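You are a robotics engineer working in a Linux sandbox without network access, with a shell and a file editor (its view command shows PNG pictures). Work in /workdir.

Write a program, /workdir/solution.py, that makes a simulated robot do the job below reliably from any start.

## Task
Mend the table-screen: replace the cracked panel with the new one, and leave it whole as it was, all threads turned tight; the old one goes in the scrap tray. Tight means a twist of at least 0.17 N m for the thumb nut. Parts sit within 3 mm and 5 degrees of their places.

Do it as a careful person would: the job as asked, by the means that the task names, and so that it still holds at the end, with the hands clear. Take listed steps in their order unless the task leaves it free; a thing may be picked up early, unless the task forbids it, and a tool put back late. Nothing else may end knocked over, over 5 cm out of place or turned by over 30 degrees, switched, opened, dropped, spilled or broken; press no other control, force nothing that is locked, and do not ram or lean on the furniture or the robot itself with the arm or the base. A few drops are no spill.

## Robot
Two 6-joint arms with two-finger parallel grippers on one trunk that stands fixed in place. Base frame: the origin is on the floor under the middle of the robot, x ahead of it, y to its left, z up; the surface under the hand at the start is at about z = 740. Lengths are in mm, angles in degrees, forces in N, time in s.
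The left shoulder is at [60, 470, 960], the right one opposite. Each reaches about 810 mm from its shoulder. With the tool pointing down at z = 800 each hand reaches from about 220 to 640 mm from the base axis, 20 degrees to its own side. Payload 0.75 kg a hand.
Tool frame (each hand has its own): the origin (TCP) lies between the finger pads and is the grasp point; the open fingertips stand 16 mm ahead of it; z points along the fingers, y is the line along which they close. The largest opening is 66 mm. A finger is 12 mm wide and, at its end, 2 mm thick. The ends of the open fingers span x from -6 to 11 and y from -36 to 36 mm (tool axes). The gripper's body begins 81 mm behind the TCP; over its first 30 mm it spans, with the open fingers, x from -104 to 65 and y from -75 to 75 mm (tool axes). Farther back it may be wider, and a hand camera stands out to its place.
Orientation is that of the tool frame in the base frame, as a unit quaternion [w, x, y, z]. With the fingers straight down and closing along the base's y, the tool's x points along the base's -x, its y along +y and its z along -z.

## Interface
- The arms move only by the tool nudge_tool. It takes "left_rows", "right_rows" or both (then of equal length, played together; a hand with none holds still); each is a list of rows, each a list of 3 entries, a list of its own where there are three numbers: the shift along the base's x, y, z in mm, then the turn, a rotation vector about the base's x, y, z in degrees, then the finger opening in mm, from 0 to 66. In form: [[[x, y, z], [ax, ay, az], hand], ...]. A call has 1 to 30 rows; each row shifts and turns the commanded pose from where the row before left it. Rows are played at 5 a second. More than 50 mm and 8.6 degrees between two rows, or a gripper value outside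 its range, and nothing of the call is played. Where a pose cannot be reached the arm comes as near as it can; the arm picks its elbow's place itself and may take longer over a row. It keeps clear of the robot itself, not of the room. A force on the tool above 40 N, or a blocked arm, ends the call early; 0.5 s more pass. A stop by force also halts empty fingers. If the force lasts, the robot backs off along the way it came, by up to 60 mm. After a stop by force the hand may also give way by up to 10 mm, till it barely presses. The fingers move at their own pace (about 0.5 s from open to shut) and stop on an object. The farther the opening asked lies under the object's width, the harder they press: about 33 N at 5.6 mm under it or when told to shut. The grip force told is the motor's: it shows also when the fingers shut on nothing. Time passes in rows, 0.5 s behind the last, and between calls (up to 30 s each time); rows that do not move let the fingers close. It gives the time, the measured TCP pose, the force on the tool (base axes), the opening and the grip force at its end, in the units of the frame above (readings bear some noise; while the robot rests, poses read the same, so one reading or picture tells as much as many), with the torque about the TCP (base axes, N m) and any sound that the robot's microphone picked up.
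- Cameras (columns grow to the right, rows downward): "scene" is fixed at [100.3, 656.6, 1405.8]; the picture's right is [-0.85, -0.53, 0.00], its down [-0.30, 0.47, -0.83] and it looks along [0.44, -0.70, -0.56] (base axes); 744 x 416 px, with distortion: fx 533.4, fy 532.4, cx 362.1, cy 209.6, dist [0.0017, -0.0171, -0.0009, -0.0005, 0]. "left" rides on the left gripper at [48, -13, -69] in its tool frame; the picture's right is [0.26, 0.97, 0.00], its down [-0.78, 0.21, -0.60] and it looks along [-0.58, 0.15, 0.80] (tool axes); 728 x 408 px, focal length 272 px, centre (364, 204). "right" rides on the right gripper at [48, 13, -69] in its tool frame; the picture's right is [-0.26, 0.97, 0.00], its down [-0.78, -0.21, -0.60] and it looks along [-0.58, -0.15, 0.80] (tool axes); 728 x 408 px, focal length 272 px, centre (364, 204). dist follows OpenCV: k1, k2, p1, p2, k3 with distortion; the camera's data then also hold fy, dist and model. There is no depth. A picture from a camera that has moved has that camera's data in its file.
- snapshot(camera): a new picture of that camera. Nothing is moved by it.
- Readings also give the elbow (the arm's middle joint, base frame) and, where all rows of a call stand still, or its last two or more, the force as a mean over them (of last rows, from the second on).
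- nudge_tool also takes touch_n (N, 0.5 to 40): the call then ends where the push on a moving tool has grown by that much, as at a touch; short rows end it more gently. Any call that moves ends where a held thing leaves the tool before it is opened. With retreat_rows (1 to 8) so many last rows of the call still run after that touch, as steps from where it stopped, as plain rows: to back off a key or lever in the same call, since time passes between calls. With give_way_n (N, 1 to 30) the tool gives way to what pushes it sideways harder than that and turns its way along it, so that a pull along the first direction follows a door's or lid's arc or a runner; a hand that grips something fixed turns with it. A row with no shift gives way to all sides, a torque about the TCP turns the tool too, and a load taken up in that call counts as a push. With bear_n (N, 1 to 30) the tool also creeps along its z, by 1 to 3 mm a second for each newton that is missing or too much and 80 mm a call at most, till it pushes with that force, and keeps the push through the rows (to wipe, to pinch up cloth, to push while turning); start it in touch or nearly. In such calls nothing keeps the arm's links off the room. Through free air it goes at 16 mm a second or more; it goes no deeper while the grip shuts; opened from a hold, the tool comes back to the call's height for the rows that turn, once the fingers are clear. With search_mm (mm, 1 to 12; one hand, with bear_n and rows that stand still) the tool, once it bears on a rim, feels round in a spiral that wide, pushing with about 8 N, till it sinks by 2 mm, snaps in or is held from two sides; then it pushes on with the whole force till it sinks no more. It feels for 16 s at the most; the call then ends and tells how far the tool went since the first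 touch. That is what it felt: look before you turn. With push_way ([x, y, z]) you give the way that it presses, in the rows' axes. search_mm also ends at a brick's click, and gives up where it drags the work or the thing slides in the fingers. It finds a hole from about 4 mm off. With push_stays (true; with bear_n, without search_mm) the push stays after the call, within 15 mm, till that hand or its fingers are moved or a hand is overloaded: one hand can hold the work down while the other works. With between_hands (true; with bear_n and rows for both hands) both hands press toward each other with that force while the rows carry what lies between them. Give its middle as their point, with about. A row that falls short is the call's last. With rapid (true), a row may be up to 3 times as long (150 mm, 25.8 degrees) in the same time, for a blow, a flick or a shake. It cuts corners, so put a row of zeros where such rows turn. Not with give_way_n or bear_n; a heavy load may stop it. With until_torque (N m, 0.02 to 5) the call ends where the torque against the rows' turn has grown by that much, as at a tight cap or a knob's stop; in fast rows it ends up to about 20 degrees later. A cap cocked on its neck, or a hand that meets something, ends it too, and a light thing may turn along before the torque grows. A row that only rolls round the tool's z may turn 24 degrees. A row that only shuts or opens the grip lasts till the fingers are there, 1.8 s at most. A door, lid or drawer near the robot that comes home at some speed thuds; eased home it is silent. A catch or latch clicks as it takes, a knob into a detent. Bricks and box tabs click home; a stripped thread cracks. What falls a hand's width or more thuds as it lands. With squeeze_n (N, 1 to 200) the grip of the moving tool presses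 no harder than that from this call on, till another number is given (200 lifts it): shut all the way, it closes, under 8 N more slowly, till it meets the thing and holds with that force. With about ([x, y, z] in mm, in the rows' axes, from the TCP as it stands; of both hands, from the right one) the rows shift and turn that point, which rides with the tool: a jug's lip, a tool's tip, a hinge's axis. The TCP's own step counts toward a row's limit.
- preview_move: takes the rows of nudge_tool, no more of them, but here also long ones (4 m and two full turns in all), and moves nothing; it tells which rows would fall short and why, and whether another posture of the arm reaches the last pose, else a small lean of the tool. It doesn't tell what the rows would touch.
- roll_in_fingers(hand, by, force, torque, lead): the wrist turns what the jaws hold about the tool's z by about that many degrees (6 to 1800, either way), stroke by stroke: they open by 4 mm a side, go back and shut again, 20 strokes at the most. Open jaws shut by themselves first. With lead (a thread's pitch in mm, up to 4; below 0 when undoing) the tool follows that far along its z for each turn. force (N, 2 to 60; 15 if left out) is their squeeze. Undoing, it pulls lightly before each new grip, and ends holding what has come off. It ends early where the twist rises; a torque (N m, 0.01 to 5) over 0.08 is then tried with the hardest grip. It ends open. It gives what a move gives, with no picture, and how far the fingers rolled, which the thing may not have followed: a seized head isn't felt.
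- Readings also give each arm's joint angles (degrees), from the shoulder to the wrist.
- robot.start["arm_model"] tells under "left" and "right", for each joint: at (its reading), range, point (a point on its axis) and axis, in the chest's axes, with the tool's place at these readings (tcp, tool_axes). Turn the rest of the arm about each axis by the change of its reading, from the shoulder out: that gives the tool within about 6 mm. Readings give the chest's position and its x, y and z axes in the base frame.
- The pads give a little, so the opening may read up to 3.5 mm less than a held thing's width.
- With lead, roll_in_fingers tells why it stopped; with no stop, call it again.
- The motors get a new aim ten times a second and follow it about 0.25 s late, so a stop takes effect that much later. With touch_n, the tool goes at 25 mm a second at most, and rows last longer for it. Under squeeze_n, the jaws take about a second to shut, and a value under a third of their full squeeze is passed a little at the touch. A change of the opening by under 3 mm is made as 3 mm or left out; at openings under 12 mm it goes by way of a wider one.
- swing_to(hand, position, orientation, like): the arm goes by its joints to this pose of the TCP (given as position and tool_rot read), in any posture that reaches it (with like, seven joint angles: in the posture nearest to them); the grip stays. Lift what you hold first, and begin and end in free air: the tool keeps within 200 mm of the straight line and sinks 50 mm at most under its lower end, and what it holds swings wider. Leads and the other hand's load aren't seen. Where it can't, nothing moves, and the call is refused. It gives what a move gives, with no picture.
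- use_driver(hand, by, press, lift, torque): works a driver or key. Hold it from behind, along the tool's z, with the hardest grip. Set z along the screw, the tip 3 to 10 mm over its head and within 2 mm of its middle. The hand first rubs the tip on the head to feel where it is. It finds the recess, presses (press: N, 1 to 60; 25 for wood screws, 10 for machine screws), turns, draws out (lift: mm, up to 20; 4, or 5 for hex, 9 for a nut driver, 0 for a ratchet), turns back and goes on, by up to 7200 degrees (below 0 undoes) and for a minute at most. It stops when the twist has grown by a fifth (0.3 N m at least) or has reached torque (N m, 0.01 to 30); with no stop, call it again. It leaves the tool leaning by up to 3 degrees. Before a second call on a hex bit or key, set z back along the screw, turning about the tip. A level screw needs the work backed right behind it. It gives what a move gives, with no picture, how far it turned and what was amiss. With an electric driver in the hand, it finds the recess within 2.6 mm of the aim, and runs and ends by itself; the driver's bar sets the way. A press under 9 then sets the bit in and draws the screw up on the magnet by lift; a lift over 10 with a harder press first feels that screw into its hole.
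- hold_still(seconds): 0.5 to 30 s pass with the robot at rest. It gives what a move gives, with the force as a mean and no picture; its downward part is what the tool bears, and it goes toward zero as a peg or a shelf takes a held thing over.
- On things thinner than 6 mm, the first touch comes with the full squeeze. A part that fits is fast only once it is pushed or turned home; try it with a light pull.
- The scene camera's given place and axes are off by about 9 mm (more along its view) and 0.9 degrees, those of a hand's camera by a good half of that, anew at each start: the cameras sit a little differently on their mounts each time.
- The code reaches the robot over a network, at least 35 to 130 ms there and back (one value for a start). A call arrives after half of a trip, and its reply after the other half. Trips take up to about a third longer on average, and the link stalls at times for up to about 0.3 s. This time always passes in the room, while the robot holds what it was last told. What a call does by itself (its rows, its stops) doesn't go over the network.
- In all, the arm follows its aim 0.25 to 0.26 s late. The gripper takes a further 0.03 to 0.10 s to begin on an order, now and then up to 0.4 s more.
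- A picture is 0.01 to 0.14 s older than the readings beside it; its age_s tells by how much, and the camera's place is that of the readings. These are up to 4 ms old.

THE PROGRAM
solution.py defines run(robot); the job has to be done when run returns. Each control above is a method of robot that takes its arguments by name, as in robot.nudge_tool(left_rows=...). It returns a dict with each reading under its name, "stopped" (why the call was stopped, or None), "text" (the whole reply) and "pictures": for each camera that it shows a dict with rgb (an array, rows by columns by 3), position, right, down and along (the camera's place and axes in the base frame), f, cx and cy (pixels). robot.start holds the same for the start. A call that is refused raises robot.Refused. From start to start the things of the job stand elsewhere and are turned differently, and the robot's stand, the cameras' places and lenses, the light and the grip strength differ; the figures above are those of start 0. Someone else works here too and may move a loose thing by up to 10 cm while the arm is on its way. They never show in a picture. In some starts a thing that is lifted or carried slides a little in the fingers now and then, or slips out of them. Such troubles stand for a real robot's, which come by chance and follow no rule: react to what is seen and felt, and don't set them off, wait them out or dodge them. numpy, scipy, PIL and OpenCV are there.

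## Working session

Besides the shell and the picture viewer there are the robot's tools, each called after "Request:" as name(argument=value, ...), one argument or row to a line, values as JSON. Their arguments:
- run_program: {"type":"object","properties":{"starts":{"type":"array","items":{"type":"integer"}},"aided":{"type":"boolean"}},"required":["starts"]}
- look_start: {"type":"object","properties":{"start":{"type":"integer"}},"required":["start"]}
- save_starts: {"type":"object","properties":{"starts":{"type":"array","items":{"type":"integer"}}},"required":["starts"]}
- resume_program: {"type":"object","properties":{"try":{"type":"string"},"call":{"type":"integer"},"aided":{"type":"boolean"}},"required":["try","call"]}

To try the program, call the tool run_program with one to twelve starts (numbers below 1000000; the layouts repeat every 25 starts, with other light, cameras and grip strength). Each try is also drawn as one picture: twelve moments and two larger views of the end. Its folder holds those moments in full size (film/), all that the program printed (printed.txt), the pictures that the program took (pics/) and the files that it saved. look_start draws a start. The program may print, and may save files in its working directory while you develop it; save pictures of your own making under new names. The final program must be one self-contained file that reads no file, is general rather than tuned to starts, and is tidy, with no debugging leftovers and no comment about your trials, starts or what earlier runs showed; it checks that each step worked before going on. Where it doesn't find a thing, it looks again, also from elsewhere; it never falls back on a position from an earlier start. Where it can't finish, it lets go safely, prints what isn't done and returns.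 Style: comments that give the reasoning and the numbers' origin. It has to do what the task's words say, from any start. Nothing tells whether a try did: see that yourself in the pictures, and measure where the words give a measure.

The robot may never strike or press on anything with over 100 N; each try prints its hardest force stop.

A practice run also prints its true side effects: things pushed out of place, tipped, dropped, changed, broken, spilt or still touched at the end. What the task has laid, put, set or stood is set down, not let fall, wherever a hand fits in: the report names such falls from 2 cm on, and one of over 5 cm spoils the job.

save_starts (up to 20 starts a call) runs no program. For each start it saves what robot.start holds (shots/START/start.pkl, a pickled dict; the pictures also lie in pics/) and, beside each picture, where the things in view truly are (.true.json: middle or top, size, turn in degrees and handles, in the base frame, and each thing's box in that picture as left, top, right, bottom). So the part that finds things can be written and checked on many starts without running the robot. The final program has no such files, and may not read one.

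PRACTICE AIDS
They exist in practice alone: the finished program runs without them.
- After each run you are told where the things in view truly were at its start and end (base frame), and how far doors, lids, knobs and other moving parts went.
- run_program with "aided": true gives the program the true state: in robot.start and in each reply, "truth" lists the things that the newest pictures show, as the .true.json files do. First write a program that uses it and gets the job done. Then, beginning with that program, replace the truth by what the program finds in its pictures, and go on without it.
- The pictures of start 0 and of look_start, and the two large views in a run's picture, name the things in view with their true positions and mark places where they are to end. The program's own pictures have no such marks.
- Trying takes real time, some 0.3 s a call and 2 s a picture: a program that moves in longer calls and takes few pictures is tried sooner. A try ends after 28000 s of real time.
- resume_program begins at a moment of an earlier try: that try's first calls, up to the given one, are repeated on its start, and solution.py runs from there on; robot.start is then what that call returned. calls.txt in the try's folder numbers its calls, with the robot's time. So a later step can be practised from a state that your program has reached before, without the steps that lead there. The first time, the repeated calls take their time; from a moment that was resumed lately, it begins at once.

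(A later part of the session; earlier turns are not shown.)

Request:
run_program(
  starts=[19,20,21,22,23,24,1,2,3,4,6,16],
  aided=true,
)

```text
start 19: the program ran to its end; ended at 1368 s after 655 calls; force stops 0; side effects: none; picture: runs/044_start19/film.png
truly, at the start (base frame, mm): new panel middle [384.0, 290.0, 807.0], turned -20.0 degrees; crest rail middle [440.0, 95.0, 894.0], turned -90.0 degrees; thumb nut middle [440.0, 183.0, 899.0], turned -90.0 degrees; thumb nut middle [440.0, 7.0, 899.0], turned -90.0 degrees; cracked panel middle [440.0, 95.0, 819.0], turned -90.0 degrees; scrap tray top [440.0, -129.0, 744.0], turned -89.0 degrees; scrap tray middle [440.0, -129.0, 755.0], turned -89.0 degrees; table screen stand middle [440.0, 95.0, 822.0], turned -90.0 degrees; slotted holder middle [384.0, 290.0, 755.0], turned -20.0 degrees; table screen leaflet middle [638.0, 199.0, 873.0], turned -91.0 degrees
truly, at the end (base frame, mm): new panel middle [438.0, 95.0, 819.0], turned -89.0 degrees; crest rail middle [438.0, 95.0, 894.0], turned -89.0 degrees; thumb nut middle [436.0, 183.0, 899.0], turned 56.0 degrees; thumb nut middle [439.0, 7.0, 899.0], turned 53.0 degrees; cracked panel middle [442.0, -107.0, 747.0], turned -179.0 degrees; scrap tray top [440.0, -129.0, 744.0], turned -89.0 degrees; slotted holder middle [384.0, 290.0, 755.0], turned -20.0 degrees; red t-shirt middle [383.0, 600.0, 770.0], its own corners (two of the hem, then the upper outer ends) [[306.0, 621.0, 742.0], [372.0, 571.0, 745.0], [371.0, 514.0, 741.0], [328.0, 689.0, 741.0]], the middle of its top edge [481.0, 575.0, 749.0], 18% lying open; table screen stand middle [438.0, 95.0, 822.0], turned -89.0 degrees; scrap tray middle [440.0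, -129.0, 755.0], turned -89.0 degrees
Trouble: test drop
solution.py:2099: RuntimeWarning: invalid value encountered in arccos
  log('grip', arm.name, opening, short(nut.world() @ grip), 'off', np.degrees(np.arccos(-grip[2, 2])))
The screen is mended.

start 20: the program ran to its end; ended at 735 s after 191 calls; force stops 0; side effects: none; picture: runs/044_start20/film.png
truly, at the start (base frame, mm): new panel middle [429.0, 172.0, 807.0], turned 15.0 degrees; crest rail middle [440.0, -5.0, 894.0], turned -90.0 degrees; thumb nut middle [440.0, 83.0, 899.0], turned -90.0 degrees; thumb nut middle [440.0, -93.0, 899.0], turned -90.0 degrees; cracked panel middle [440.0, -5.0, 819.0], turned -90.0 degrees; scrap tray top [437.0, -230.0, 744.0], turned -88.0 degrees; slotted holder middle [429.0, 172.0, 755.0], turned 15.0 degrees; table screen stand middle [440.0, -5.0, 822.0], turned -90.0 degrees; scrap tray middle [437.0, -230.0, 755.0], turned -88.0 degrees; table screen leaflet middle [634.0, 106.0, 873.0], turned -93.0 degrees
truly, at the end (base frame, mm): new panel middle [429.0, 172.0, 807.0], turned 15.0 degrees; crest rail middle [439.0, -3.0, 894.0], turned -88.0 degrees; thumb nut middle [376.0, 130.0, 752.0], turned -172.0 degrees; thumb nut middle [442.0, -91.0, 899.0], turned -88.0 degrees; cracked panel middle [439.0, -3.0, 819.0], turned -88.0 degrees; scrap tray top [437.0, -230.0, 744.0], turned -88.0 degrees; slotted holder middle [429.0, 172.0, 755.0], turned 15.0 degrees; table screen stand middle [439.0, -3.0, 822.0], turned -88.0 degrees; table screen leaflet middle [634.0, 106.0, 873.0], turned -93.0 degrees; red t-shirt middle [383.0, 500.0, 770.0], its own corners (two of the hem, then the upper outer ends) [[306.0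, 521.0, 742.0], [372.0, 471.0, 745.0], [371.0, 414.0, 741.0], [328.0, 589.0, 741.0]], the middle of its top edge [482.0, 475.0, 749.0], 18% lying open; scrap tray middle [437.0, -230.0, 755.0], turned -88.0 degrees
Trouble: test drop
Trouble: no grip on the left thumb nut is within reach
Trouble: no grip on the left thumb nut is within reach
Trouble: no grip on the left thumb nut is within reach
Trouble: no grip on the left thumb nut is within reach
Trouble: no grip on the left thumb nut is within reach
Trouble: no grip on the left thumb nut is within reach
stopped

start 21: the program ran to its end; ended at 1321 s after 614 calls; force stops 0; side effects: none; picture: runs/044_start21/film.png
truly, at the start (base frame, mm): new panel middle [448.0, 322.0, 807.0], turned -33.0 degrees; crest rail middle [490.0, 95.0, 894.0], turned -90.0 degrees; thumb nut middle [490.0, 183.0, 899.0], turned -90.0 degrees; thumb nut middle [490.0, 7.0, 899.0], turned -90.0 degrees; cracked panel middle [490.0, 95.0, 819.0], turned -90.0 degrees; scrap tray top [492.0, -119.0, 744.0], turned -91.0 degrees; table screen stand middle [490.0, 95.0, 822.0], turned -90.0 degrees; slotted holder middle [448.0, 322.0, 755.0], turned -33.0 degrees; scrap tray middle [492.0, -119.0, 755.0], turned -91.0 degrees
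truly, at the end (base frame, mm): new panel middle [488.0, 99.0, 819.0], turned -89.0 degrees; crest rail middle [488.0, 100.0, 894.0], turned -89.0 degrees; thumb nut middle [486.0, 187.0, 899.0], turned 36.0 degrees; thumb nut middle [489.0, 12.0, 899.0], turned -69.0 degrees; cracked panel middle [498.0, -97.0, 747.0], turned 179.0 degrees; scrap tray top [492.0, -119.0, 744.0], turned -91.0 degrees; slotted holder middle [448.0, 322.0, 755.0], turned -33.0 degrees
The screen is mended.

start 22: the program ran to its end; ended at 792 s after 199 calls; force stops 0; side effects: none; picture: runs/044_start22/film.png
truly, at the start (base frame, mm): new panel middle [372.0, 261.0, 807.0], turned -18.0 degrees; crest rail middle [440.0, 45.0, 894.0], turned -90.0 degrees; thumb nut middle [440.0, 133.0, 899.0], turned -90.0 degrees; thumb nut middle [440.0, -43.0, 899.0], turned -90.0 degrees; cracked panel middle [440.0, 45.0, 819.0], turned -90.0 degrees; scrap tray top [402.0, -182.0, 744.0], turned -92.0 degrees; scrap tray middle [402.0, -182.0, 755.0], turned -92.0 degrees; table screen stand middle [440.0, 45.0, 822.0], turned -90.0 degrees; slotted holder middle [372.0, 261.0, 755.0], turned -18.0 degrees; table screen leaflet middle [644.0, 154.0, 873.0], turned -96.0 degrees
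truly, at the end (base frame, mm): new panel middle [372.0, 261.0, 807.0], turned -18.0 degrees; crest rail middle [429.0, 34.0, 894.0], turned -90.0 degrees; thumb nut middle [390.0, 187.0, 747.0], turned -73.0 degrees; thumb nut middle [429.0, -54.0, 899.0], turned -90.0 degrees; cracked panel middle [429.0, 33.0, 819.0], turned -90.0 degrees; scrap tray top [402.0, -182.0, 744.0], turned -92.0 degrees; slotted holder middle [372.0, 261.0, 755.0], turned -18.0 degrees; table screen stand middle [429.0, 34.0, 822.0], turned -90.0 degrees; table screen leaflet middle [644.0, 154.0, 873.0], turned -96.0 degrees; red t-shirt middle [383.0, 550.0, 770.0], its own corners (two of the hem, then the upper outer ends) [[306.0, 571.0, 742.0], [372.0, 521.0, 745.0], [371.0, 464.0, 741.0], [328.0, 639.0, 741.0]], the middle of its top edge [482.0, 525.0, 749.0], 18% lying open; scrap tray middle [402.0, -182.0, 755.0], turned -92.0 degrees
Trouble: test drop
Trouble: no grip on the left thumb nut is within reach
Trouble: no grip on the left thumb nut is within reach
Trouble: no grip on the left thumb nut is within reach
Trouble: no grip on the left thumb nut is within reach
Trouble: no grip on the left thumb nut is within reach
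Trouble: no grip on the left thumb nut is within reach
stopped

start 23: the program ran to its end; ended at 1465 s after 683 calls; force stops 0; side effects: none; picture: runs/044_start23/film.png
truly, at the start (base frame, mm): new panel middle [340.0, 124.0, 807.0], turned -15.0 degrees; crest rail middle [440.0, -55.0, 894.0], turned -90.0 degrees; thumb nut middle [440.0, 33.0, 899.0], turned -90.0 degrees; thumb nut middle [440.0, -143.0, 899.0], turned -90.0 degrees; cracked panel middle [440.0, -55.0, 819.0], turned -90.0 degrees; scrap tray top [461.0, -286.0, 744.0], turned -94.0 degrees; slotted holder middle [340.0, 124.0, 755.0], turned -15.0 degrees; table screen stand middle [440.0, -55.0, 822.0], turned -90.0 degrees; table screen leaflet middle [638.0, 52.0, 873.0], turned -90.0 degrees; scrap tray middle [461.0, -286.0, 755.0], turned -94.0 degrees
truly, at the end (base frame, mm): new panel middle [439.0, -54.0, 819.0], turned -90.0 degrees; crest rail middle [439.0, -54.0, 894.0], turned -89.0 degrees; thumb nut middle [438.0, 33.0, 899.0], turned 145.0 degrees; thumb nut middle [439.0, -143.0, 899.0], turned 146.0 degrees; cracked panel middle [465.0, -264.0, 747.0], turned -4.0 degrees; scrap tray top [461.0, -286.0, 744.0], turned -94.0 degrees; red t-shirt middle [383.0, 450.0, 770.0], its own corners (two of the hem, then the upper outer ends) [[306.0, 471.0, 742.0], [372.0, 421.0, 745.0], [371.0, 364.0, 741.0], [328.0, 539.0, 741.0]], the middle of its top edge [482.0, 425.0, 749.0], 18% lying open; slotted holder middle [340.0, 125.0, 755.0], turned -15.0 degrees; scrap tray middle [461.0, -286.0, 755.0], turned -94.0 degrees
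Trouble: test drop
The screen is mended.

start 24: the program ran to its end; ended at 1193 s after 571 calls; force stops 0; side effects: none; picture: runs/044_start24/film.png
truly, at the start (base frame, mm): new panel middle [412.0, 183.0, 807.0], turned -16.0 degrees; crest rail middle [440.0, -5.0, 894.0], turned -90.0 degrees; thumb nut middle [440.0, 83.0, 899.0], turned -90.0 degrees; thumb nut middle [440.0, -93.0, 899.0], turned -90.0 degrees; cracked panel middle [440.0, -5.0, 819.0], turned -90.0 degrees; scrap tray top [374.0, -234.0, 744.0], turned -92.0 degrees; slotted holder middle [412.0, 183.0, 755.0], turned -16.0 degrees; scrap tray middle [374.0, -234.0, 755.0], turned -92.0 degrees; table screen stand middle [440.0, -5.0, 822.0], turned -90.0 degrees; table screen leaflet middle [614.0, 65.0, 873.0], turned -90.0 degrees
truly, at the end (base frame, mm): new panel middle [443.0, -5.0, 819.0], turned -93.0 degrees; crest rail middle [443.0, -4.0, 894.0], turned -93.0 degrees; thumb nut middle [447.0, 84.0, 899.0], turned 141.0 degrees; thumb nut middle [438.0, -91.0, 899.0], turned 144.0 degrees; cracked panel middle [373.0, -211.0, 747.0], turned -2.0 degrees; scrap tray top [374.0, -234.0, 744.0], turned -92.0 degrees; scrap tray middle [374.0, -234.0, 755.0], turned -92.0 degrees; red t-shirt middle [383.0, 500.0, 770.0], its own corners (two of the hem, then the upper outer ends) [[306.0, 521.0, 742.0], [372.0, 471.0, 745.0], [371.0, 414.0, 741.0], [328.0, 589.0, 741.0]], the middle of its top edge [482.0, 475.0, 749.0], 18% lying open; slotted holder middle [412.0, 184.0, 755.0], turned -16.0 degrees
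Trouble: test drop
The screen is mended.

start 1: the program ran to its end; ended at 920 s after 262 calls; force stops 0; side effects: screen stand was pushed out of place; picture: runs/044_start1/film.png
truly, at the start (base frame, mm): new panel middle [454.0, 308.0, 807.0], turned 10.0 degrees; crest rail middle [490.0, 95.0, 894.0], turned -90.0 degrees; thumb nut middle [490.0, 183.0, 899.0], turned -90.0 degrees; thumb nut middle [490.0, 7.0, 899.0], turned -90.0 degrees; cracked panel middle [490.0, 95.0, 819.0], turned -90.0 degrees; scrap tray top [421.0, -149.0, 744.0], turned -90.0 degrees; table screen stand middle [490.0, 95.0, 822.0], turned -90.0 degrees; slotted holder middle [454.0, 308.0, 755.0], turned 10.0 degrees; scrap tray middle [421.0, -149.0, 755.0], turned -90.0 degrees; table screen leaflet middle [693.0, 169.0, 873.0], turned -98.0 degrees
truly, at the end (base frame, mm): new panel middle [454.0, 308.0, 807.0], turned 10.0 degrees; crest rail middle [376.0, 99.0, 894.0], turned -90.0 degrees; thumb nut middle [381.0, 409.0, 747.0], turned 28.0 degrees; thumb nut middle [391.0, 272.0, 747.0], turned -117.0 degrees; cracked panel middle [377.0, 100.0, 819.0], turned -90.0 degrees; scrap tray top [421.0, -149.0, 744.0], turned -90.0 degrees; slotted holder middle [454.0, 308.0, 755.0], turned 10.0 degrees; table screen stand middle [376.0, 99.0, 822.0], turned -90.0 degrees; red t-shirt middle [433.0, 600.0, 770.0], its own corners (two of the hem, then the upper outer ends) [[356.0, 621.0, 742.0], [422.0, 571.0, 745.0], [421.0, 514.0, 741.0], [378.0, 689.0, 741.0]], the middle of its top edge [531.0, 575.0, 749.0], 18% lying open; table screen leaflet middle [693.0, 169.0, 873.0], turned -98.0 degrees; scrap tray middle [421.0, -149.0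, 755.0], turned -90.0 degrees
Trouble: test drop
Trouble: no grip on the right thumb nut is within reach
Trouble: no grip on the right thumb nut is within reach
Trouble: no grip on the right thumb nut is within reach
Trouble: no grip on the right thumb nut is within reach
Trouble: no grip on the right thumb nut is within reach
Trouble: no grip on the right thumb nut is within reach
stopped

start 2: the program ran to its end; ended at 1470 s after 681 calls; force stops 0; side effects: none; picture: runs/044_start2/film.png
truly, at the start (base frame, mm): new panel middle [340.0, 305.0, 807.0], turned 34.0 degrees; crest rail middle [440.0, 95.0, 894.0], turned -90.0 degrees; thumb nut middle [440.0, 183.0, 899.0], turned -90.0 degrees; thumb nut middle [440.0, 7.0, 899.0], turned -90.0 degrees; cracked panel middle [440.0, 95.0, 819.0], turned -90.0 degrees; scrap tray top [432.0, -148.0, 744.0], turned -89.0 degrees; table screen stand middle [440.0, 95.0, 822.0], turned -90.0 degrees; slotted holder middle [340.0, 305.0, 755.0], turned 34.0 degrees; scrap tray middle [432.0, -148.0, 755.0], turned -89.0 degrees; table screen leaflet middle [637.0, 219.0, 873.0], turned -84.0 degrees
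truly, at the end (base frame, mm): new panel middle [439.0, 95.0, 819.0], turned -89.0 degrees; crest rail middle [439.0, 97.0, 894.0], turned -89.0 degrees; thumb nut middle [437.0, 184.0, 899.0], turned -137.0 degrees; thumb nut middle [440.0, 8.0, 899.0], turned -168.0 degrees; cracked panel middle [430.0, -125.0, 747.0], turned 1.0 degrees; scrap tray top [432.0, -148.0, 744.0], turned -89.0 degrees; slotted holder middle [340.0, 305.0, 755.0], turned 34.0 degrees; scrap tray middle [432.0, -148.0, 755.0], turned -89.0 degrees; red t-shirt middle [383.0, 600.0, 770.0], its own corners (two of the hem, then the upper outer ends) [[306.0, 621.0, 742.0], [372.0, 571.0, 745.0], [371.0, 514.0, 741.0], [328.0, 689.0, 741.0]], the middle of its top edge [481.0, 575.0, 749.0], 18% lying open; table screen stand middle [438.0, 96.0, 822.0], turned -89.0 degrees
solution.py:2099: RuntimeWarning: invalid value encountered in arccos
  log('grip', arm.name, opening, short(nut.world() @ grip), 'off', np.degrees(np.arccos(-grip[2, 2])))
Trouble: test drop
The screen is mended.

start 3: the program ran to its end; ended at 1290 s after 620 calls; force stops 0; side effects: none; picture: runs/044_start3/film.png
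truly, at the start (base frame, mm): new panel middle [341.0, 151.0, 807.0], turned 12.0 degrees; crest rail middle [440.0, -55.0, 894.0], turned -90.0 degrees; thumb nut middle [440.0, 33.0, 899.0], turned -90.0 degrees; thumb nut middle [440.0, -143.0, 899.0], turned -90.0 degrees; cracked panel middle [440.0, -55.0, 819.0], turned -90.0 degrees; scrap tray top [369.0, -302.0, 744.0], turned -91.0 degrees; slotted holder middle [341.0, 151.0, 755.0], turned 12.0 degrees; table screen stand middle [440.0, -55.0, 822.0], turned -90.0 degrees; scrap tray middle [369.0, -302.0, 755.0], turned -91.0 degrees; table screen leaflet middle [614.0, 15.0, 873.0], turned -90.0 degrees
truly, at the end (base frame, mm): new panel middle [436.0, -56.0, 819.0], turned -90.0 degrees; crest rail middle [436.0, -54.0, 894.0], turned -90.0 degrees; thumb nut middle [434.0, 33.0, 899.0], turned 124.0 degrees; thumb nut middle [436.0, -143.0, 899.0], turned 136.0 degrees; cracked panel middle [370.0, -324.0, 747.0], turned -1.0 degrees; scrap tray top [369.0, -302.0, 744.0], turned -91.0 degrees; red t-shirt middle [383.0, 450.0, 770.0], its own corners (two of the hem, then the upper outer ends) [[306.0, 471.0, 742.0], [372.0, 421.0, 745.0], [371.0, 364.0, 741.0], [328.0, 539.0, 741.0]], the middle of its top edge [482.0, 425.0, 749.0], 18% lying open; scrap tray middle [369.0, -302.0, 755.0], turned -91.0 degrees; slotted holder middle [341.0, 151.0, 755.0], turned 12.0 degrees
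Trouble: the left arm can't reach [435. -28. 998.]
The screen is mended.

start 4: the program ran to its end; ended at 852 s after 348 calls; force stops 0; side effects: screen stand was pushed out of place; picture: runs/044_start4/film.png
truly, at the start (base frame, mm): new panel middle [405.0, 278.0, 807.0], turned -1.0 degrees; crest rail middle [490.0, 95.0, 894.0], turned -90.0 degrees; thumb nut middle [490.0, 183.0, 899.0], turned -90.0 degrees; thumb nut middle [490.0, 7.0, 899.0], turned -90.0 degrees; cracked panel middle [490.0, 95.0, 819.0], turned -90.0 degrees; scrap tray top [421.0, -129.0, 744.0], turned -89.0 degrees; scrap tray middle [421.0, -129.0, 755.0], turned -89.0 degrees; slotted holder middle [405.0, 278.0, 755.0], turned -1.0 degrees; table screen stand middle [490.0, 95.0, 822.0], turned -90.0 degrees
truly, at the end (base frame, mm): new panel middle [367.0, 111.0, 819.0], turned -85.0 degrees; crest rail middle [506.0, 125.0, 754.0], turned 83.0 degrees; thumb nut middle [369.0, 376.0, 747.0], turned 34.0 degrees; cracked panel middle [419.0, -107.0, 747.0], turned 1.0 degrees; scrap tray top [421.0, -129.0, 744.0], turned -89.0 degrees; table screen stand middle [367.0, 112.0, 822.0], turned -85.0 degrees; slotted holder middle [405.0, 278.0, 755.0], turned -1.0 degrees; table screen leaflet middle [682.0, 194.0, 873.0], turned -97.0 degrees; scrap tray middle [421.0, -129.0, 755.0], turned -89.0 degrees
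Trouble: test drop
Trouble: no grip on the rail is within reach
Trouble: no grip on the rail is within reach
Trouble: no grip on the rail is within reach
Trouble: no grip on the rail is within reach
Trouble: no grip on the rail is within reach
Trouble: no grip on the rail is within reach
stopped

start 6: the program ran to its end; ended at 1346 s after 639 calls; force stops 0; side effects: none; picture: runs/044_start6/film.png
truly, at the start (base frame, mm): new panel middle [429.0, 141.0, 807.0], turned -9.0 degrees; crest rail middle [440.0, -55.0, 894.0], turned -90.0 degrees; thumb nut middle [440.0, 33.0, 899.0], turned -90.0 degrees; thumb nut middle [440.0, -143.0, 899.0], turned -90.0 degrees; cracked panel middle [440.0, -55.0, 819.0], turned -90.0 degrees; scrap tray top [366.0, -268.0, 744.0], turned -91.0 degrees; scrap tray middle [366.0, -268.0, 755.0], turned -91.0 degrees; slotted holder middle [429.0, 141.0, 755.0], turned -9.0 degrees; table screen stand middle [440.0, -55.0, 822.0], turned -90.0 degrees; table screen leaflet middle [637.0, 34.0, 873.0], turned -94.0 degrees; red t-shirt middle [383.0, 450.0, 770.0], its own corners (two of the hem, then the upper outer ends) [[306.0, 471.0, 742.0], [372.0, 421.0, 745.0], [371.0, 364.0, 741.0], [328.0, 539.0, 741.0]], the middle of its top edge [482.0, 425.0, 749.0], 18% lying open
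truly, at the end (base frame, mm): new panel middle [435.0, -54.0, 819.0], turned -89.0 degrees; crest rail middle [435.0, -55.0, 894.0], turned -89.0 degrees; thumb nut middle [434.0, 34.0, 899.0], turned -125.0 degrees; thumb nut middle [436.0, -142.0, 899.0], turned 153.0 degrees; cracked panel middle [366.0, -246.0, 747.0], turned -1.0 degrees; scrap tray top [366.0, -268.0, 744.0], turned -91.0 degrees; red t-shirt middle [383.0, 450.0, 770.0], its own corners (two of the hem, then the upper outer ends) [[306.0, 471.0, 742.0], [372.0, 421.0, 745.0], [371.0, 364.0, 741.0], [328.0, 539.0, 741.0]], the middle of its top edge [482.0, 425.0, 749.0], 18% lying open; scrap tray middle [366.0, -268.0, 755.0], turned -91.0 degrees; slotted holder middle [429.0, 142.0, 755.0], turned -9.0 degrees
The screen is mended.

start 16: the program ran to its end; ended at 1227 s after 568 calls; force stops 0; side effects: none; picture: runs/044_start16/film.png
truly, at the start (base frame, mm): new panel middle [374.0, 177.0, 807.0], turned -30.0 degrees; crest rail middle [440.0, -5.0, 894.0], turned -90.0 degrees; thumb nut middle [440.0, 83.0, 899.0], turned -90.0 degrees; thumb nut middle [440.0, -93.0, 899.0], turned -90.0 degrees; cracked panel middle [440.0, -5.0, 819.0], turned -90.0 degrees; scrap tray top [462.0, -238.0, 744.0], turned -82.0 degrees; slotted holder middle [374.0, 177.0, 755.0], turned -30.0 degrees; table screen stand middle [440.0, -5.0, 822.0], turned -90.0 degrees; scrap tray middle [462.0, -238.0, 755.0], turned -82.0 degrees; table screen leaflet middle [620.0, 100.0, 873.0], turned -87.0 degrees
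truly, at the end (base frame, mm): new panel middle [443.0, -5.0, 819.0], turned -88.0 degrees; crest rail middle [442.0, -4.0, 894.0], turned 92.0 degrees; thumb nut middle [439.0, 84.0, 899.0], turned -126.0 degrees; thumb nut middle [445.0, -92.0, 899.0], turned 145.0 degrees; cracked panel middle [461.0, -215.0, 747.0], turned -172.0 degrees; scrap tray top [462.0, -238.0, 744.0], turned -82.0 degrees; red t-shirt middle [383.0, 500.0, 770.0], its own corners (two of the hem, then the upper outer ends) [[306.0, 521.0, 742.0], [372.0, 471.0, 745.0], [371.0, 414.0, 741.0], [328.0, 589.0, 741.0]], the middle of its top edge [482.0, 475.0, 749.0], 18% lying open; slotted holder middle [374.0, 177.0, 755.0], turned -30.0 degrees; scrap tray middle [462.0, -238.0, 755.0], turned -82.0 degrees
Trouble: the left thumb nut isn't seen where it should be
The screen is mended.
```

```bash
cd /workdir; f(){ grep -v CHECKP runs/044_start$1/log.txt | grep -v "  lies" | cut -c1-190; }; for s in 20 22 1 4; do echo == $s; f $s | grep -A200 "TEST DROP" | awk '/TROUBLE no grip/{print; exit} {print}' | grep -v "STEP" | tail -7; done; for s in 3 16; do echo == $s; f $s | grep -B9 -A3 TROUBLE; done
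```

```text
== 20
[117 302s]   fit l 0.94 nutL:0.94/16 s0.5 nutL(375.2,127.7,752.1|-76.5 64.3 76.5)
[117 302s] lie 7 [0.7  0.88 0.89 0.93] [16  8  6  7] [([376.0, 130.0, 752.0], -172.0, 90), ([442.0, -91.0, 899.0], -88.0, 0)]
[119 321s]   fit l 0.93 nutL:0.93/16 s0.9 nutL(374.2,127.6,752.1|-73.9 66.2 73.9)
[119 321s] lie 6 [1.55 1.83 1.85 1.99] [16  7  8  6] [([376.0, 130.0, 752.0], -172.0, 90), ([442.0, -91.0, 899.0], -88.0, 0)]
[121 342s]   fit l 0.97 nutL:0.97/15 s0.6 nutL(374.5,127.0,752.1|-76.2 64.6 76.2)
[121 342s] lie 6 [2.19 2.76 2.81 2.92] [16  8  7  6] [([376.0, 130.0, 752.0], -172.0, 90), ([442.0, -91.0, 899.0], -88.0, 0)]
[121 342s] TROUBLE no grip on the left thumb nut is within reach
== 22
[125 321s]   fit l 0.80 nutL:0.80/19 s0.1 nutL(388.1,190.0,739.9|-0.0 -0.0 -0.0)
[125 321s] lie 0 [0.78 0.78 0.93 1.03] [28 27  1  0] [([390.0, 187.0, 747.0], -73.0, 0), ([429.0, -54.0, 899.0], -90.0, 0)]
[127 345s]   fit l 0.94 nutL:0.94/24 s0.3 nutL(388.2,191.0,739.9|-0.0 0.0 -1.0)
[127 345s] lie 0 [1.61 1.63 1.9  2.32] [27 28  1  0] [([390.0, 187.0, 747.0], -73.0, 0), ([429.0, -54.0, 899.0], -90.0, 0)]
[129 364s]   fit l 0.97 nutL:0.97/19 s0.1 nutL(388.0,190.4,739.9|0.0 -0.0 0.6)
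[129 364s] lie 0 [2.5  2.51 2.98 3.67] [30 28  1  0] [([390.0, 187.0, 747.0], -73.0, 0), ([429.0, -54.0, 899.0], -90.0, 0)]
[129 364s] TROUBLE no grip on the left thumb nut is within reach
== 1
[188 498s]   fit l 0.97 nutR:0.97/18 s0.1 nutR(389.3,273.7,740.0|0.0 -0.0 -0.8)
[188 498s] lie 0 [0.95 0.97 0.97 1.32] [28 10 19  0] [([381.0, 409.0, 747.0], 28.0, 0), ([391.0, 272.0, 747.0], -117.0, 0)]
[190 521s]   fit l 0.97 nutR:0.97/18 s0.0 nutR(389.7,273.3,740.0|-0.0 0.0 0.3)
[190 521s] lie 0 [1.81 1.85 1.89 2.61] [32 29  1  0] [([381.0, 409.0, 747.0], 28.0, 0), ([391.0, 272.0, 747.0], -117.0, 0)]
[192 541s]   fit l 1.00 nutR:1.00/16 s0.1 nutR(389.9,273.8,740.0|0.0 -0.0 -0.4)
[192 541s] lie 0 [2.74 2.74 3.   3.97] [28 32  1  0] [([381.0, 409.0, 747.0], 28.0, 0), ([391.0, 272.0, 747.0], -117.0, 0)]
[192 541s] TROUBLE no grip on the right thumb nut is within reach
== 4
[296 767s] TEST DROP rail+ 0.13874014242426608 (485.2,118.6,930.6|0.2 -0.1 179.8)
[298 769s] TROUBLE test drop
[304 778s]   fit l 0.98 screen:0.98/67 new:0.98/48 s2.3 screen(366.2,106.7,738.5|0.4 -0.2 4.9)
[306 783s]   fit l 1.00 rail:1.00/67 s0.6 rail(505.4,117.8,740.0|0.0 -0.0 172.3)
[308 787s]   fit l 1.00 rail:1.00/81 s0.5 rail(505.6,118.0,739.9|0.0 0.0 172.3)
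[308 787s] TROUBLE no grip on the rail is within reach
== 3
[236 579s]   fit l 0.88 new:0.88/79 s0.3 new(340.8,155.1,748.0|-0.0 0.0 103.2)
[239 588s]   fit l 1.00 new:1.00/32 s0.5 new(340.3,154.3,748.0|-0.0 0.0 103.0)
[243 597s] STEP set_in left
[248 616s]   fit r 0.88 new:0.82/118 screen:0.98/66 s2.6 new(-41.4,1.7,98.7|-112.4 110.5 -28.7) screen(435.3,-32.6,739.9|0.1 0.2 -1.2)
[250 627s]   fit r 0.97 new:0.97/92 screen:0.96/55 s5.3 new(-41.5,0.3,99.0|-111.4 110.9 -28.2) screen(435.2,-33.1,739.6|0.2 0.1 -1.6)
[253 633s]   fit r 0.93 new:0.94/94 screen:0.92/71 s2.0 new(-42.2,0.1,99.1|-111.1 111.2 -28.5) screen(435.2,-33.1,739.4|0.2 0.0 -1.6)
[253 633s] seen [ -0.01   0.3    0.33   0.36   0.65 132.91] [132.93 132.9 ]
[256 637s]   fit r 0.94 new:0.92/95 screen:0.96/65 s1.3 new(-42.5,0.0,99.4|-110.8 111.4 -28.2) screen(435.1,-33.3,739.3|0.2 -0.1 -1.6)
[256 637s] seen [  4.77   0.82   0.47  -0.8    5.94 116.26] [109.57 122.96]
[256 637s] TROUBLE the left arm can't reach [435. -28. 998.]
[256 637s] STEP recover
[261 650s]   fit r 0.94 screen:0.94/58 s1.2 screen(434.4,-33.2,739.7|0.1 -0.0 -2.0)
[261 650s] STEP set_in left
== 16
[278 712s]   fit l 0.97 rail:1.00/33 screen:0.96/59 new:1.00/12 s1.0 rail(2.8,-0.2,19.2|-117.0 116.6 -19.9) screen(442.4,-14.1,739.0|0.0 -0.1 2.2)
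[278 712s] seen [ 0.05 -0.23  0.33  0.46  0.33  0.73] [0.81 0.66]
[282 718s]   fit l 0.99 screen:0.98/59 rail:1.00/48 new:1.00/12 s0.8 screen(442.4,-14.2,739.0|0.1 -0.1 2.2)
[282 718s] free [ 0.23  0.04 -0.03  0.07 -0.06 -0.05]
[282 718s] STEP fetch_nut left thumb nut
[285 732s]   fit l 1.00 nutL:1.00/18 s0.4 nutL(330.2,50.6,740.1|0.0 -0.0 179.9)
[285 732s] grip left 44 (330.2,50.6,759.1|127.3 -127.3 -0.0) off 0.0
[288 742s]   fit l FAIL 0.00 nutL:0.00/35 s0.0 nutL(330.2,50.6,740.1|0.0 -0.0 179.9)
[289 742s]   fit l FAIL 0.00 nutL:0.00/35 s0.0 nutL(330.2,50.6,740.1|0.0 -0.0 179.9)
[289 742s] TROUBLE the left thumb nut isn't seen where it should be
[289 742s] STEP recover
[296 758s]   fit r 0.99 screen:1.00/63 rail:0.98/47 new:1.00/25 s1.4 screen(442.6,-13.7,739.6|0.0 -0.0 2.4)
[296 758s] STEP fetch_nut left thumb nut
```

```bash
cd /workdir; ls; wc -l src/*.py dev/*.py dev/*.sh; cat dev/build.sh; cat dev/drops.txt; cat dev/resume.txt
```

```text
L0014_07l.jpg
L0014_13l.jpg
L0016_01r.jpg
L0016_08l.jpg
L0016_09l.jpg
L0016_09r.jpg
L0016_14l.jpg
L0016_15l.jpg
L0018_01r.jpg
L0018_02r.jpg
L0018_10l.jpg
L0018_10r.jpg
L0018_15r.jpg
L0018_16l.jpg
L0021_11l.jpg
L0021_11r.jpg
L0021_16l.jpg
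L0021_17l.jpg
L0023_03l.jpg
L0023_04l.jpg
L0023_12r.jpg
L0023_17r.jpg
L0025_05l.jpg
L0025_13r.jpg
L0030_06r.jpg
L0030_14l.jpg
L0030_18l.jpg
L0031_12l.jpg
L0033_06l.jpg
L0033_07l.jpg
L0033_08l.jpg
L0035_18l.jpg
L0035_19l.jpg
__pycache__
dev
pics
runs
shots
solution.py
src
src_033
start0
    80 src/a_base.py
   178 src/b_shapes.py
   240 src/c_camera.py
   312 src/d_arm.py
   393 src/e_scene.py
   286 src/f_work.py
   851 src/g_job.py
    27 dev/arm.py
     9 dev/axes.py
    31 dev/ba.py
     8 dev/calls.py
    29 dev/casts.py
    23 dev/col.py
     9 dev/common.py
    11 dev/crop.py
    30 dev/e1.py
     6 dev/e10.py
    14 dev/e2.py
    13 dev/e3.py
    20 dev/e4.py
    12 dev/e5.py
    17 dev/e6.py
    41 dev/e7.py
    22 dev/e8.py
    14 dev/e9.py
     5 dev/ed.py
    29 dev/findtest.py
   104 dev/fing.py
    32 dev/fric.py
    20 dev/fric2.py
    10 dev/grid.py
    15 dev/guesstest.py
    75 dev/harness.py
    12 dev/lags.py
    14 dev/lay.py
    16 dev/lib.py
     8 dev/mont.py
    10 dev/paints.py
    34 dev/pix.py
    17 dev/pixplot.py
    29 dev/plantest.py
    10 dev/plantest2.py
    13 dev/plantest3.py
     9 dev/pre.py
    14 dev/refit.py
    23 dev/roll.py
     4 dev/sheet.py
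     9 dev/showfit.py
    53 dev/stand.py
    39 dev/stats.py
    20 dev/t1.py
    30 dev/top.py
    87 dev/v0.py
    53 dev/xlib.py
    15 dev/zoom.py
     2 dev/b.sh
     3 dev/build.sh
     3 dev/first.sh
     3 dev/ll.sh
  3496 total
#!/bin/bash
# dev build: library + harness + experiment
cd /workdir; cat src/*.py dev/harness.py $1 > solution.py; python3 -m py_compile solution.py
{'by_new': {(384, 290): 'rail+', (429, 172): 'nutL-', (448, 322): '', (372, 261): 'nutL-', (340, 124): 'nutR+', (412, 183): 'rail-', (454, 308): 'nutR-', (340, 305): 'nutL+', (341, 151): '', (405, 278): 'rail+', (429, 141): '', (374, 177): ''}}/workdir/runs/042_start19/ck_139.pkl
```

```bash
cd /workdir; cat src/a_base.py src/b_shapes.py
```

```text
from contextlib import suppress
from functools import lru_cache
from itertools import product

import cv2
import numpy as np
from scipy.ndimage import map_coordinates
from scipy.spatial.transform import Rotation

# Lengths are in mm and angles in degrees. A pose is a 4 x 4 matrix. A twist is a small change
# of pose: three turns, then three shifts.
RAD = np.pi / 180
UP = np.array([0.0, 0.0, 1.0])
DOWN = np.diag([-1.0, 1.0, -1.0])  # fingers straight down, closing along the base's y
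inv = np.linalg.inv
norm = np.linalg.norm


class Trouble(Exception):
    """A step that did not work; the text says what was seen or felt."""


def turn(vector):
    return Rotation.from_rotvec(vector, degrees=True).as_matrix()


def turn_of(matrix):
    return Rotation.from_matrix(matrix).as_rotvec(degrees=True)


def pose(place=(0, 0, 0), axes=None):
    out = np.eye(4)
    out[:3, 3] = place
    if axes is not None:
        out[:3, :3] = axes
    return out


def upright(x, y, z, yaw):
    return pose((x, y, z), turn(UP * yaw))


def yaw_of(frame):
    return np.degrees(np.arctan2(frame[1, 0], frame[0, 0]))


def tilt_of(frame):
    return np.degrees(np.arccos(min(1.0, abs(frame[2, 2]))))


def shifted(frame, by):
    return pose(by) @ frame


def apply(frame, points):
    return np.asarray(points, float) @ frame[:3, :3].T + frame[:3, 3]


def between(start, end):
    """The twist from one pose to another, in base axes, about the poses' own origin."""
    return np.r_[turn_of(end[:3, :3] @ start[:3, :3].T), end[:3, 3] - start[:3, 3]]


def twisted(frame, twist):
    """The pose after a twist that is given in its own axes."""
    return frame @ pose(twist[3:], turn(twist[:3]))


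def carry(frame):
    """The matrix that restates a twist in the frame's own axes as one of its parent frame."""
    out = np.zeros((6, 6))
    out[:3, :3] = out[3:, 3:] = frame[:3, :3]
    out[3:, :3] = np.cross(frame[:3, 3], frame[:3, :3].T).T * RAD
    return out


def wrap(angle, period=360.0):
    return (angle + period / 2) % period - period / 2


# ---------------------------------------------------------------------------------------------
# Shapes. Each thing is a few convex prisms, sized from close pictures of it.
# ---------------------------------------------------------------------------------------------
NOTHING, GREEN, CREAM, BRASS, BLACK, WOOD, OTHER, STRIPE, PINK = range(9)

TABLE = 740.0
TABLE_FRONT = 210.0  # the robot's own stand reaches about this far
STUD_Y = 88.0       # the studs stand this far either side of the screen's middle
BASE_TOP = 20.0     # heights above the table: the foot of the panel,
POST_TOP = 140.0    # the posts' ends, on which the rail lies,
RAIL_TOP = 152.0    # the rail's top, on which the nuts bear,
STUD_TOP = 165.0    # and the tips of the studs
NUT_HIGH = 15.0
PANEL_HALF, PANEL_HIGH = 80.5, 118.0
HOLDER_FLOOR = 8.0  # the new panel stands this high in its holder
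TRAY_FLOOR, TRAY_RIM = 4.0, 30.0


class Prism:
    """A convex outline drawn out along one axis, with sample points on its edges and faces."""

    def __init__(self, outline, span, paint, axis=2, trust=1.0):
        outline = np.asarray(outline, float)
        following = np.roll(outline, -1, 0)
        if np.sum(outline[:, 0] * following[:, 1] - outline[:, 1] * following[:, 0]) < 0:
            outline = outline[::-1]
        n = len(outline)
        side = np.roll(outline, -1, 0) - outline
        outward = np.c_[side[:, 1], -side[:, 0]] / norm(side, axis=1)[:, None]
        low, high = sorted(span)
        self.corners = np.roll(np.r_[np.c_[outline, np.full(n, low)],
                                     np.c_[outline, np.full(n, high)]], axis + 1, 1)
        self.normals = np.roll(np.r_[np.c_[outward, np.zeros(n)], [[0, 0, -1], [0, 0, 1]]],
                               axis + 1, 1)
        self.levels = np.r_[(outward * outline).sum(1), -low, high]
        self.paint, self.trust = paint, trust
        self.middle = self.corners.mean(0)
        self.radius = norm(self.corners - self.middle, axis=1).max()
        # An edge is two corners and the two faces that meet in it; it gets a point every 4 mm.
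        i = np.arange(n)
        j = (i + 1) % n
        edges = np.r_[np.c_[i, j, i, np.full(n, n)], np.c_[i + n, j + n, i, np.full(n, n + 1)],
                      np.c_[j, j + n, i, j]]
        points, steps, faces = [], [], []
        for a, b, *pair in edges:
            along = self.corners[b] - self.corners[a]
            count = max(1, round(norm(along) / 4))
            points += [self.corners[a] + along * (k + 0.5) / count for k in range(count)]
            steps += [along / count] * count
            faces += [pair] * count
        self.points, self.steps, self.faces = np.array(points), np.array(steps), np.array(faces)

    def patches(self, random):
        """Random points on the faces, about one to 150 mm2, and their normals times their areas."""
        n = len(self.corners) // 2
        i = np.arange(n)
        j = (i + 1) % n
        triangles = np.r_[np.c_[i, j, j + n, i], np.c_[i, i + n, j + n, i],
                          np.c_[0 * i, i, j, 0 * i + n], np.c_[0 * i + n, i + n, j + n, 0 * i + n + 1]]
        corners = self.corners[triangles[:, :3]]
        areas = norm(np.cross(corners[:, 1] - corners[:, 0], corners[:, 2] - corners[:, 0]), axis=1) / 2
        count = int(np.clip(areas.sum() / 150, 40, 250))
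        pick = np.searchsorted(np.cumsum(areas), (np.arange(count) + 0.5) / count * areas.sum())
        points = np.einsum("nk,nkd->nd", random.dirichlet([1, 1, 1], count), corners[pick])
        return points, self.normals[triangles[pick, 3]] * areas.sum() / count

    def gap(self, points):
        """How far points (in the prism's frame) lie outside; never more than the true gap."""
        return (points @ self.normals.T - self.levels).max(-1)


def box(x, y, z, paint, trust=1.0):
    return Prism([(x[0], y[0]), (x[1], y[0]), (x[1], y[1]), (x[0], y[1])], z, paint, 2, trust)


def disc(y, radius, z, paint, trust=1.0, sides=32):
    angle = np.arange(sides) * 2 * np.pi / sides
    return Prism(np.c_[radius * np.cos(angle), y + radius * np.sin(angle)], z, paint, 2, trust)


def stand_shape():
    # The base's edges are rounded and its long sides are beaded, so its outline counts less.
    parts = [box((-40.1, 40.1), (-108.9, 108.9), (3, 17), GREEN, 0.4),
             box((-37, 37), (-106, 106), (0, BASE_TOP), GREEN, 0),
             box((-42, 42), (-105, 105), (7, 13), OTHER, 0)]
    height = (BASE_TOP, POST_TOP)
    for side in (1, -1):
        cheek = (side * 73.3, side * 81.5)
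        parts += [box((-10.7, 10.7), (side * 81.5, side * 97.7), height, GREEN),
                  box((-10.7, -3.6), cheek, height, GREEN), box((3.6, 10.7), cheek, height, GREEN),
                  disc(side * STUD_Y, 3, (POST_TOP, STUD_TOP), OTHER, 0, 8)]
    return parts


def rail_shape():
    angle = np.linspace(0, np.pi, 17)
    crest = np.c_[48 * np.cos(angle), 12 + 16.8 * np.sin(angle)]
    return [box((-11.8, 11.8), (-103.8, 103.8), (0.1, 11.9), GREEN),
            Prism(crest, (-5.2, 5.2), GREEN, 0, 0.4)]


HEAD = np.array([0, 0, 9.75])  # the middle of a nut's head


def nut_shape():
    # The twelve-sided head, 25 mm over its corners, is taken as round; a collar lies under it.
    return [disc(0, 12.2, (4.5, NUT_HIGH), BRASS), disc(0, 7.9, (0, 4.5), BRASS, 0.5, 16)]


def resting(shape, axes):
    """The pose of a shape that is turned so and lies on the plane z = 0, over the origin."""
    corners = np.concatenate([prism.corners for prism in shape]) @ axes.T
    return pose((*-(corners.min(0) + corners.max(0))[:2] / 2, -corners[:, 2].min()), axes)


# A nut comes to rest upright, upside down, on the rim of its head, or on both collar and rim.
NUT_LIES = [resting(nut_shape(), turn(UP * yaw) @ turn([0, tilt, 0]))
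            for tilt, yaw in [(0, 0), (180, 0), *product((90, 46), range(0, 360, 20))]]


def panel_shape():
    return [box((-3, 3), (-PANEL_HALF, PANEL_HALF), (0, PANEL_HIGH), CREAM)]


def flower_shape(side):
    """The eight petals painted on one face of a panel. They tell it from the leaflet's paper."""
    half = np.array([(11.6, 0.7), (18, 3.5), (24, 5.2), (31, 6.0), (37, 5.5), (42, 3.8), (45, 1.2)])
    petal = np.r_[half, half[::-1] * [1, -1]]
    return [Prism(petal @ turn(UP * angle)[:2, :2] + [0, PANEL_HIGH / 2], (side * 3, side * 3.02), PINK, 0, 0.25)
            for angle in range(0, 360, 45)]


FLOWERS = {side: flower_shape(side) for side in (1, -1)}
# Seen from right above, a panel's face may look like the table or like the panel's top; only the
# top's other edge is sure to show.
PANEL_FROM_ABOVE = [box((-3, 3), (-PANEL_HALF, PANEL_HALF), (PANEL_HIGH - 0.2, PANEL_HIGH), STRIPE),
                    box((-2.9, 2.9), (0.1 - PANEL_HALF, PANEL_HALF - 0.1), (0, PANEL_HIGH - 0.2), OTHER, 0)]


def holder_shape():
    """The slotted holder, in the frame of the panel that stands in it."""
    return [box((-35, 35), (-50, 50), (-HOLDER_FLOOR, 0), WOOD, 0),
            box((-20, 20), (-50, 50), (0, 30 - HOLDER_FLOOR), WOOD, 0)]


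def tray_shape():
    """220 x 170 mm, long side along x, with rounded corners."""
    outline = [(sx * x, sy * y) for sx, sy, order in ((1, 1, 1), (-1, 1, -1), (-1, -1, 1), (1, -1, -1))
               for x, y in ((110, 74), (107, 82), (99, 85))[::order]]
    walls = [box((-98, 98), (side * 81, side * 84.5), (1, TRAY_RIM - 0.5), BLACK, 0) for side in (1, -1)]
    walls += [box((side * 106, side * 109.5), (-73, 73), (1, TRAY_RIM - 0.5), BLACK, 0) for side in (1, -1)]
    return [Prism(outline, (0, TRAY_RIM), BLACK, 2, 0.3)] + walls


def leaflet_shape():
    """The room that is left to the leaflet, which leans back behind the screen (screen's frame)."""
    return [Prism([(0, 60), (280, 208), (280, 260), (0, 260)], (-150, 330), NOTHING, 1, 0)]


PLATFORM = box((0, 160), (-400, 400), (780, 880), OTHER, 0)  # the front of what bears the arms


@lru_cache
def gripper_shape(opening):
    """The fingers, the camera, the body and the wrist of a gripper, in its tool frame."""
    parts = [box((-104, 65), (-75, 75), (-111, -81), OTHER, 0),
             box((-104, 80), (-80, 80), (-150, -111), OTHER, 0),
             box((-50, 50), (-50, 50), (-240, -150), OTHER, 0),
             box((30, 75), (-40, 40), (-81, -58), OTHER, 0)]
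    for side in (1, -1):
        inner = side * opening / 2
        parts += [Prism([(16, -2), (16, 9), (0, 12), (0, -8)], (inner, inner + side * 9), OTHER, 1, 0),
                  Prism([(0, -8), (0, 12), (-27, 18), (-27, -17)], (inner, inner + side * 21), OTHER, 1, 0),
                  Prism([(-27, -17), (-27, 18), (-42, 24), (-81, 24), (-81, -35)],
                        (inner + side * 3, inner + side * 45), OTHER, 1, 0)]
    return parts
```

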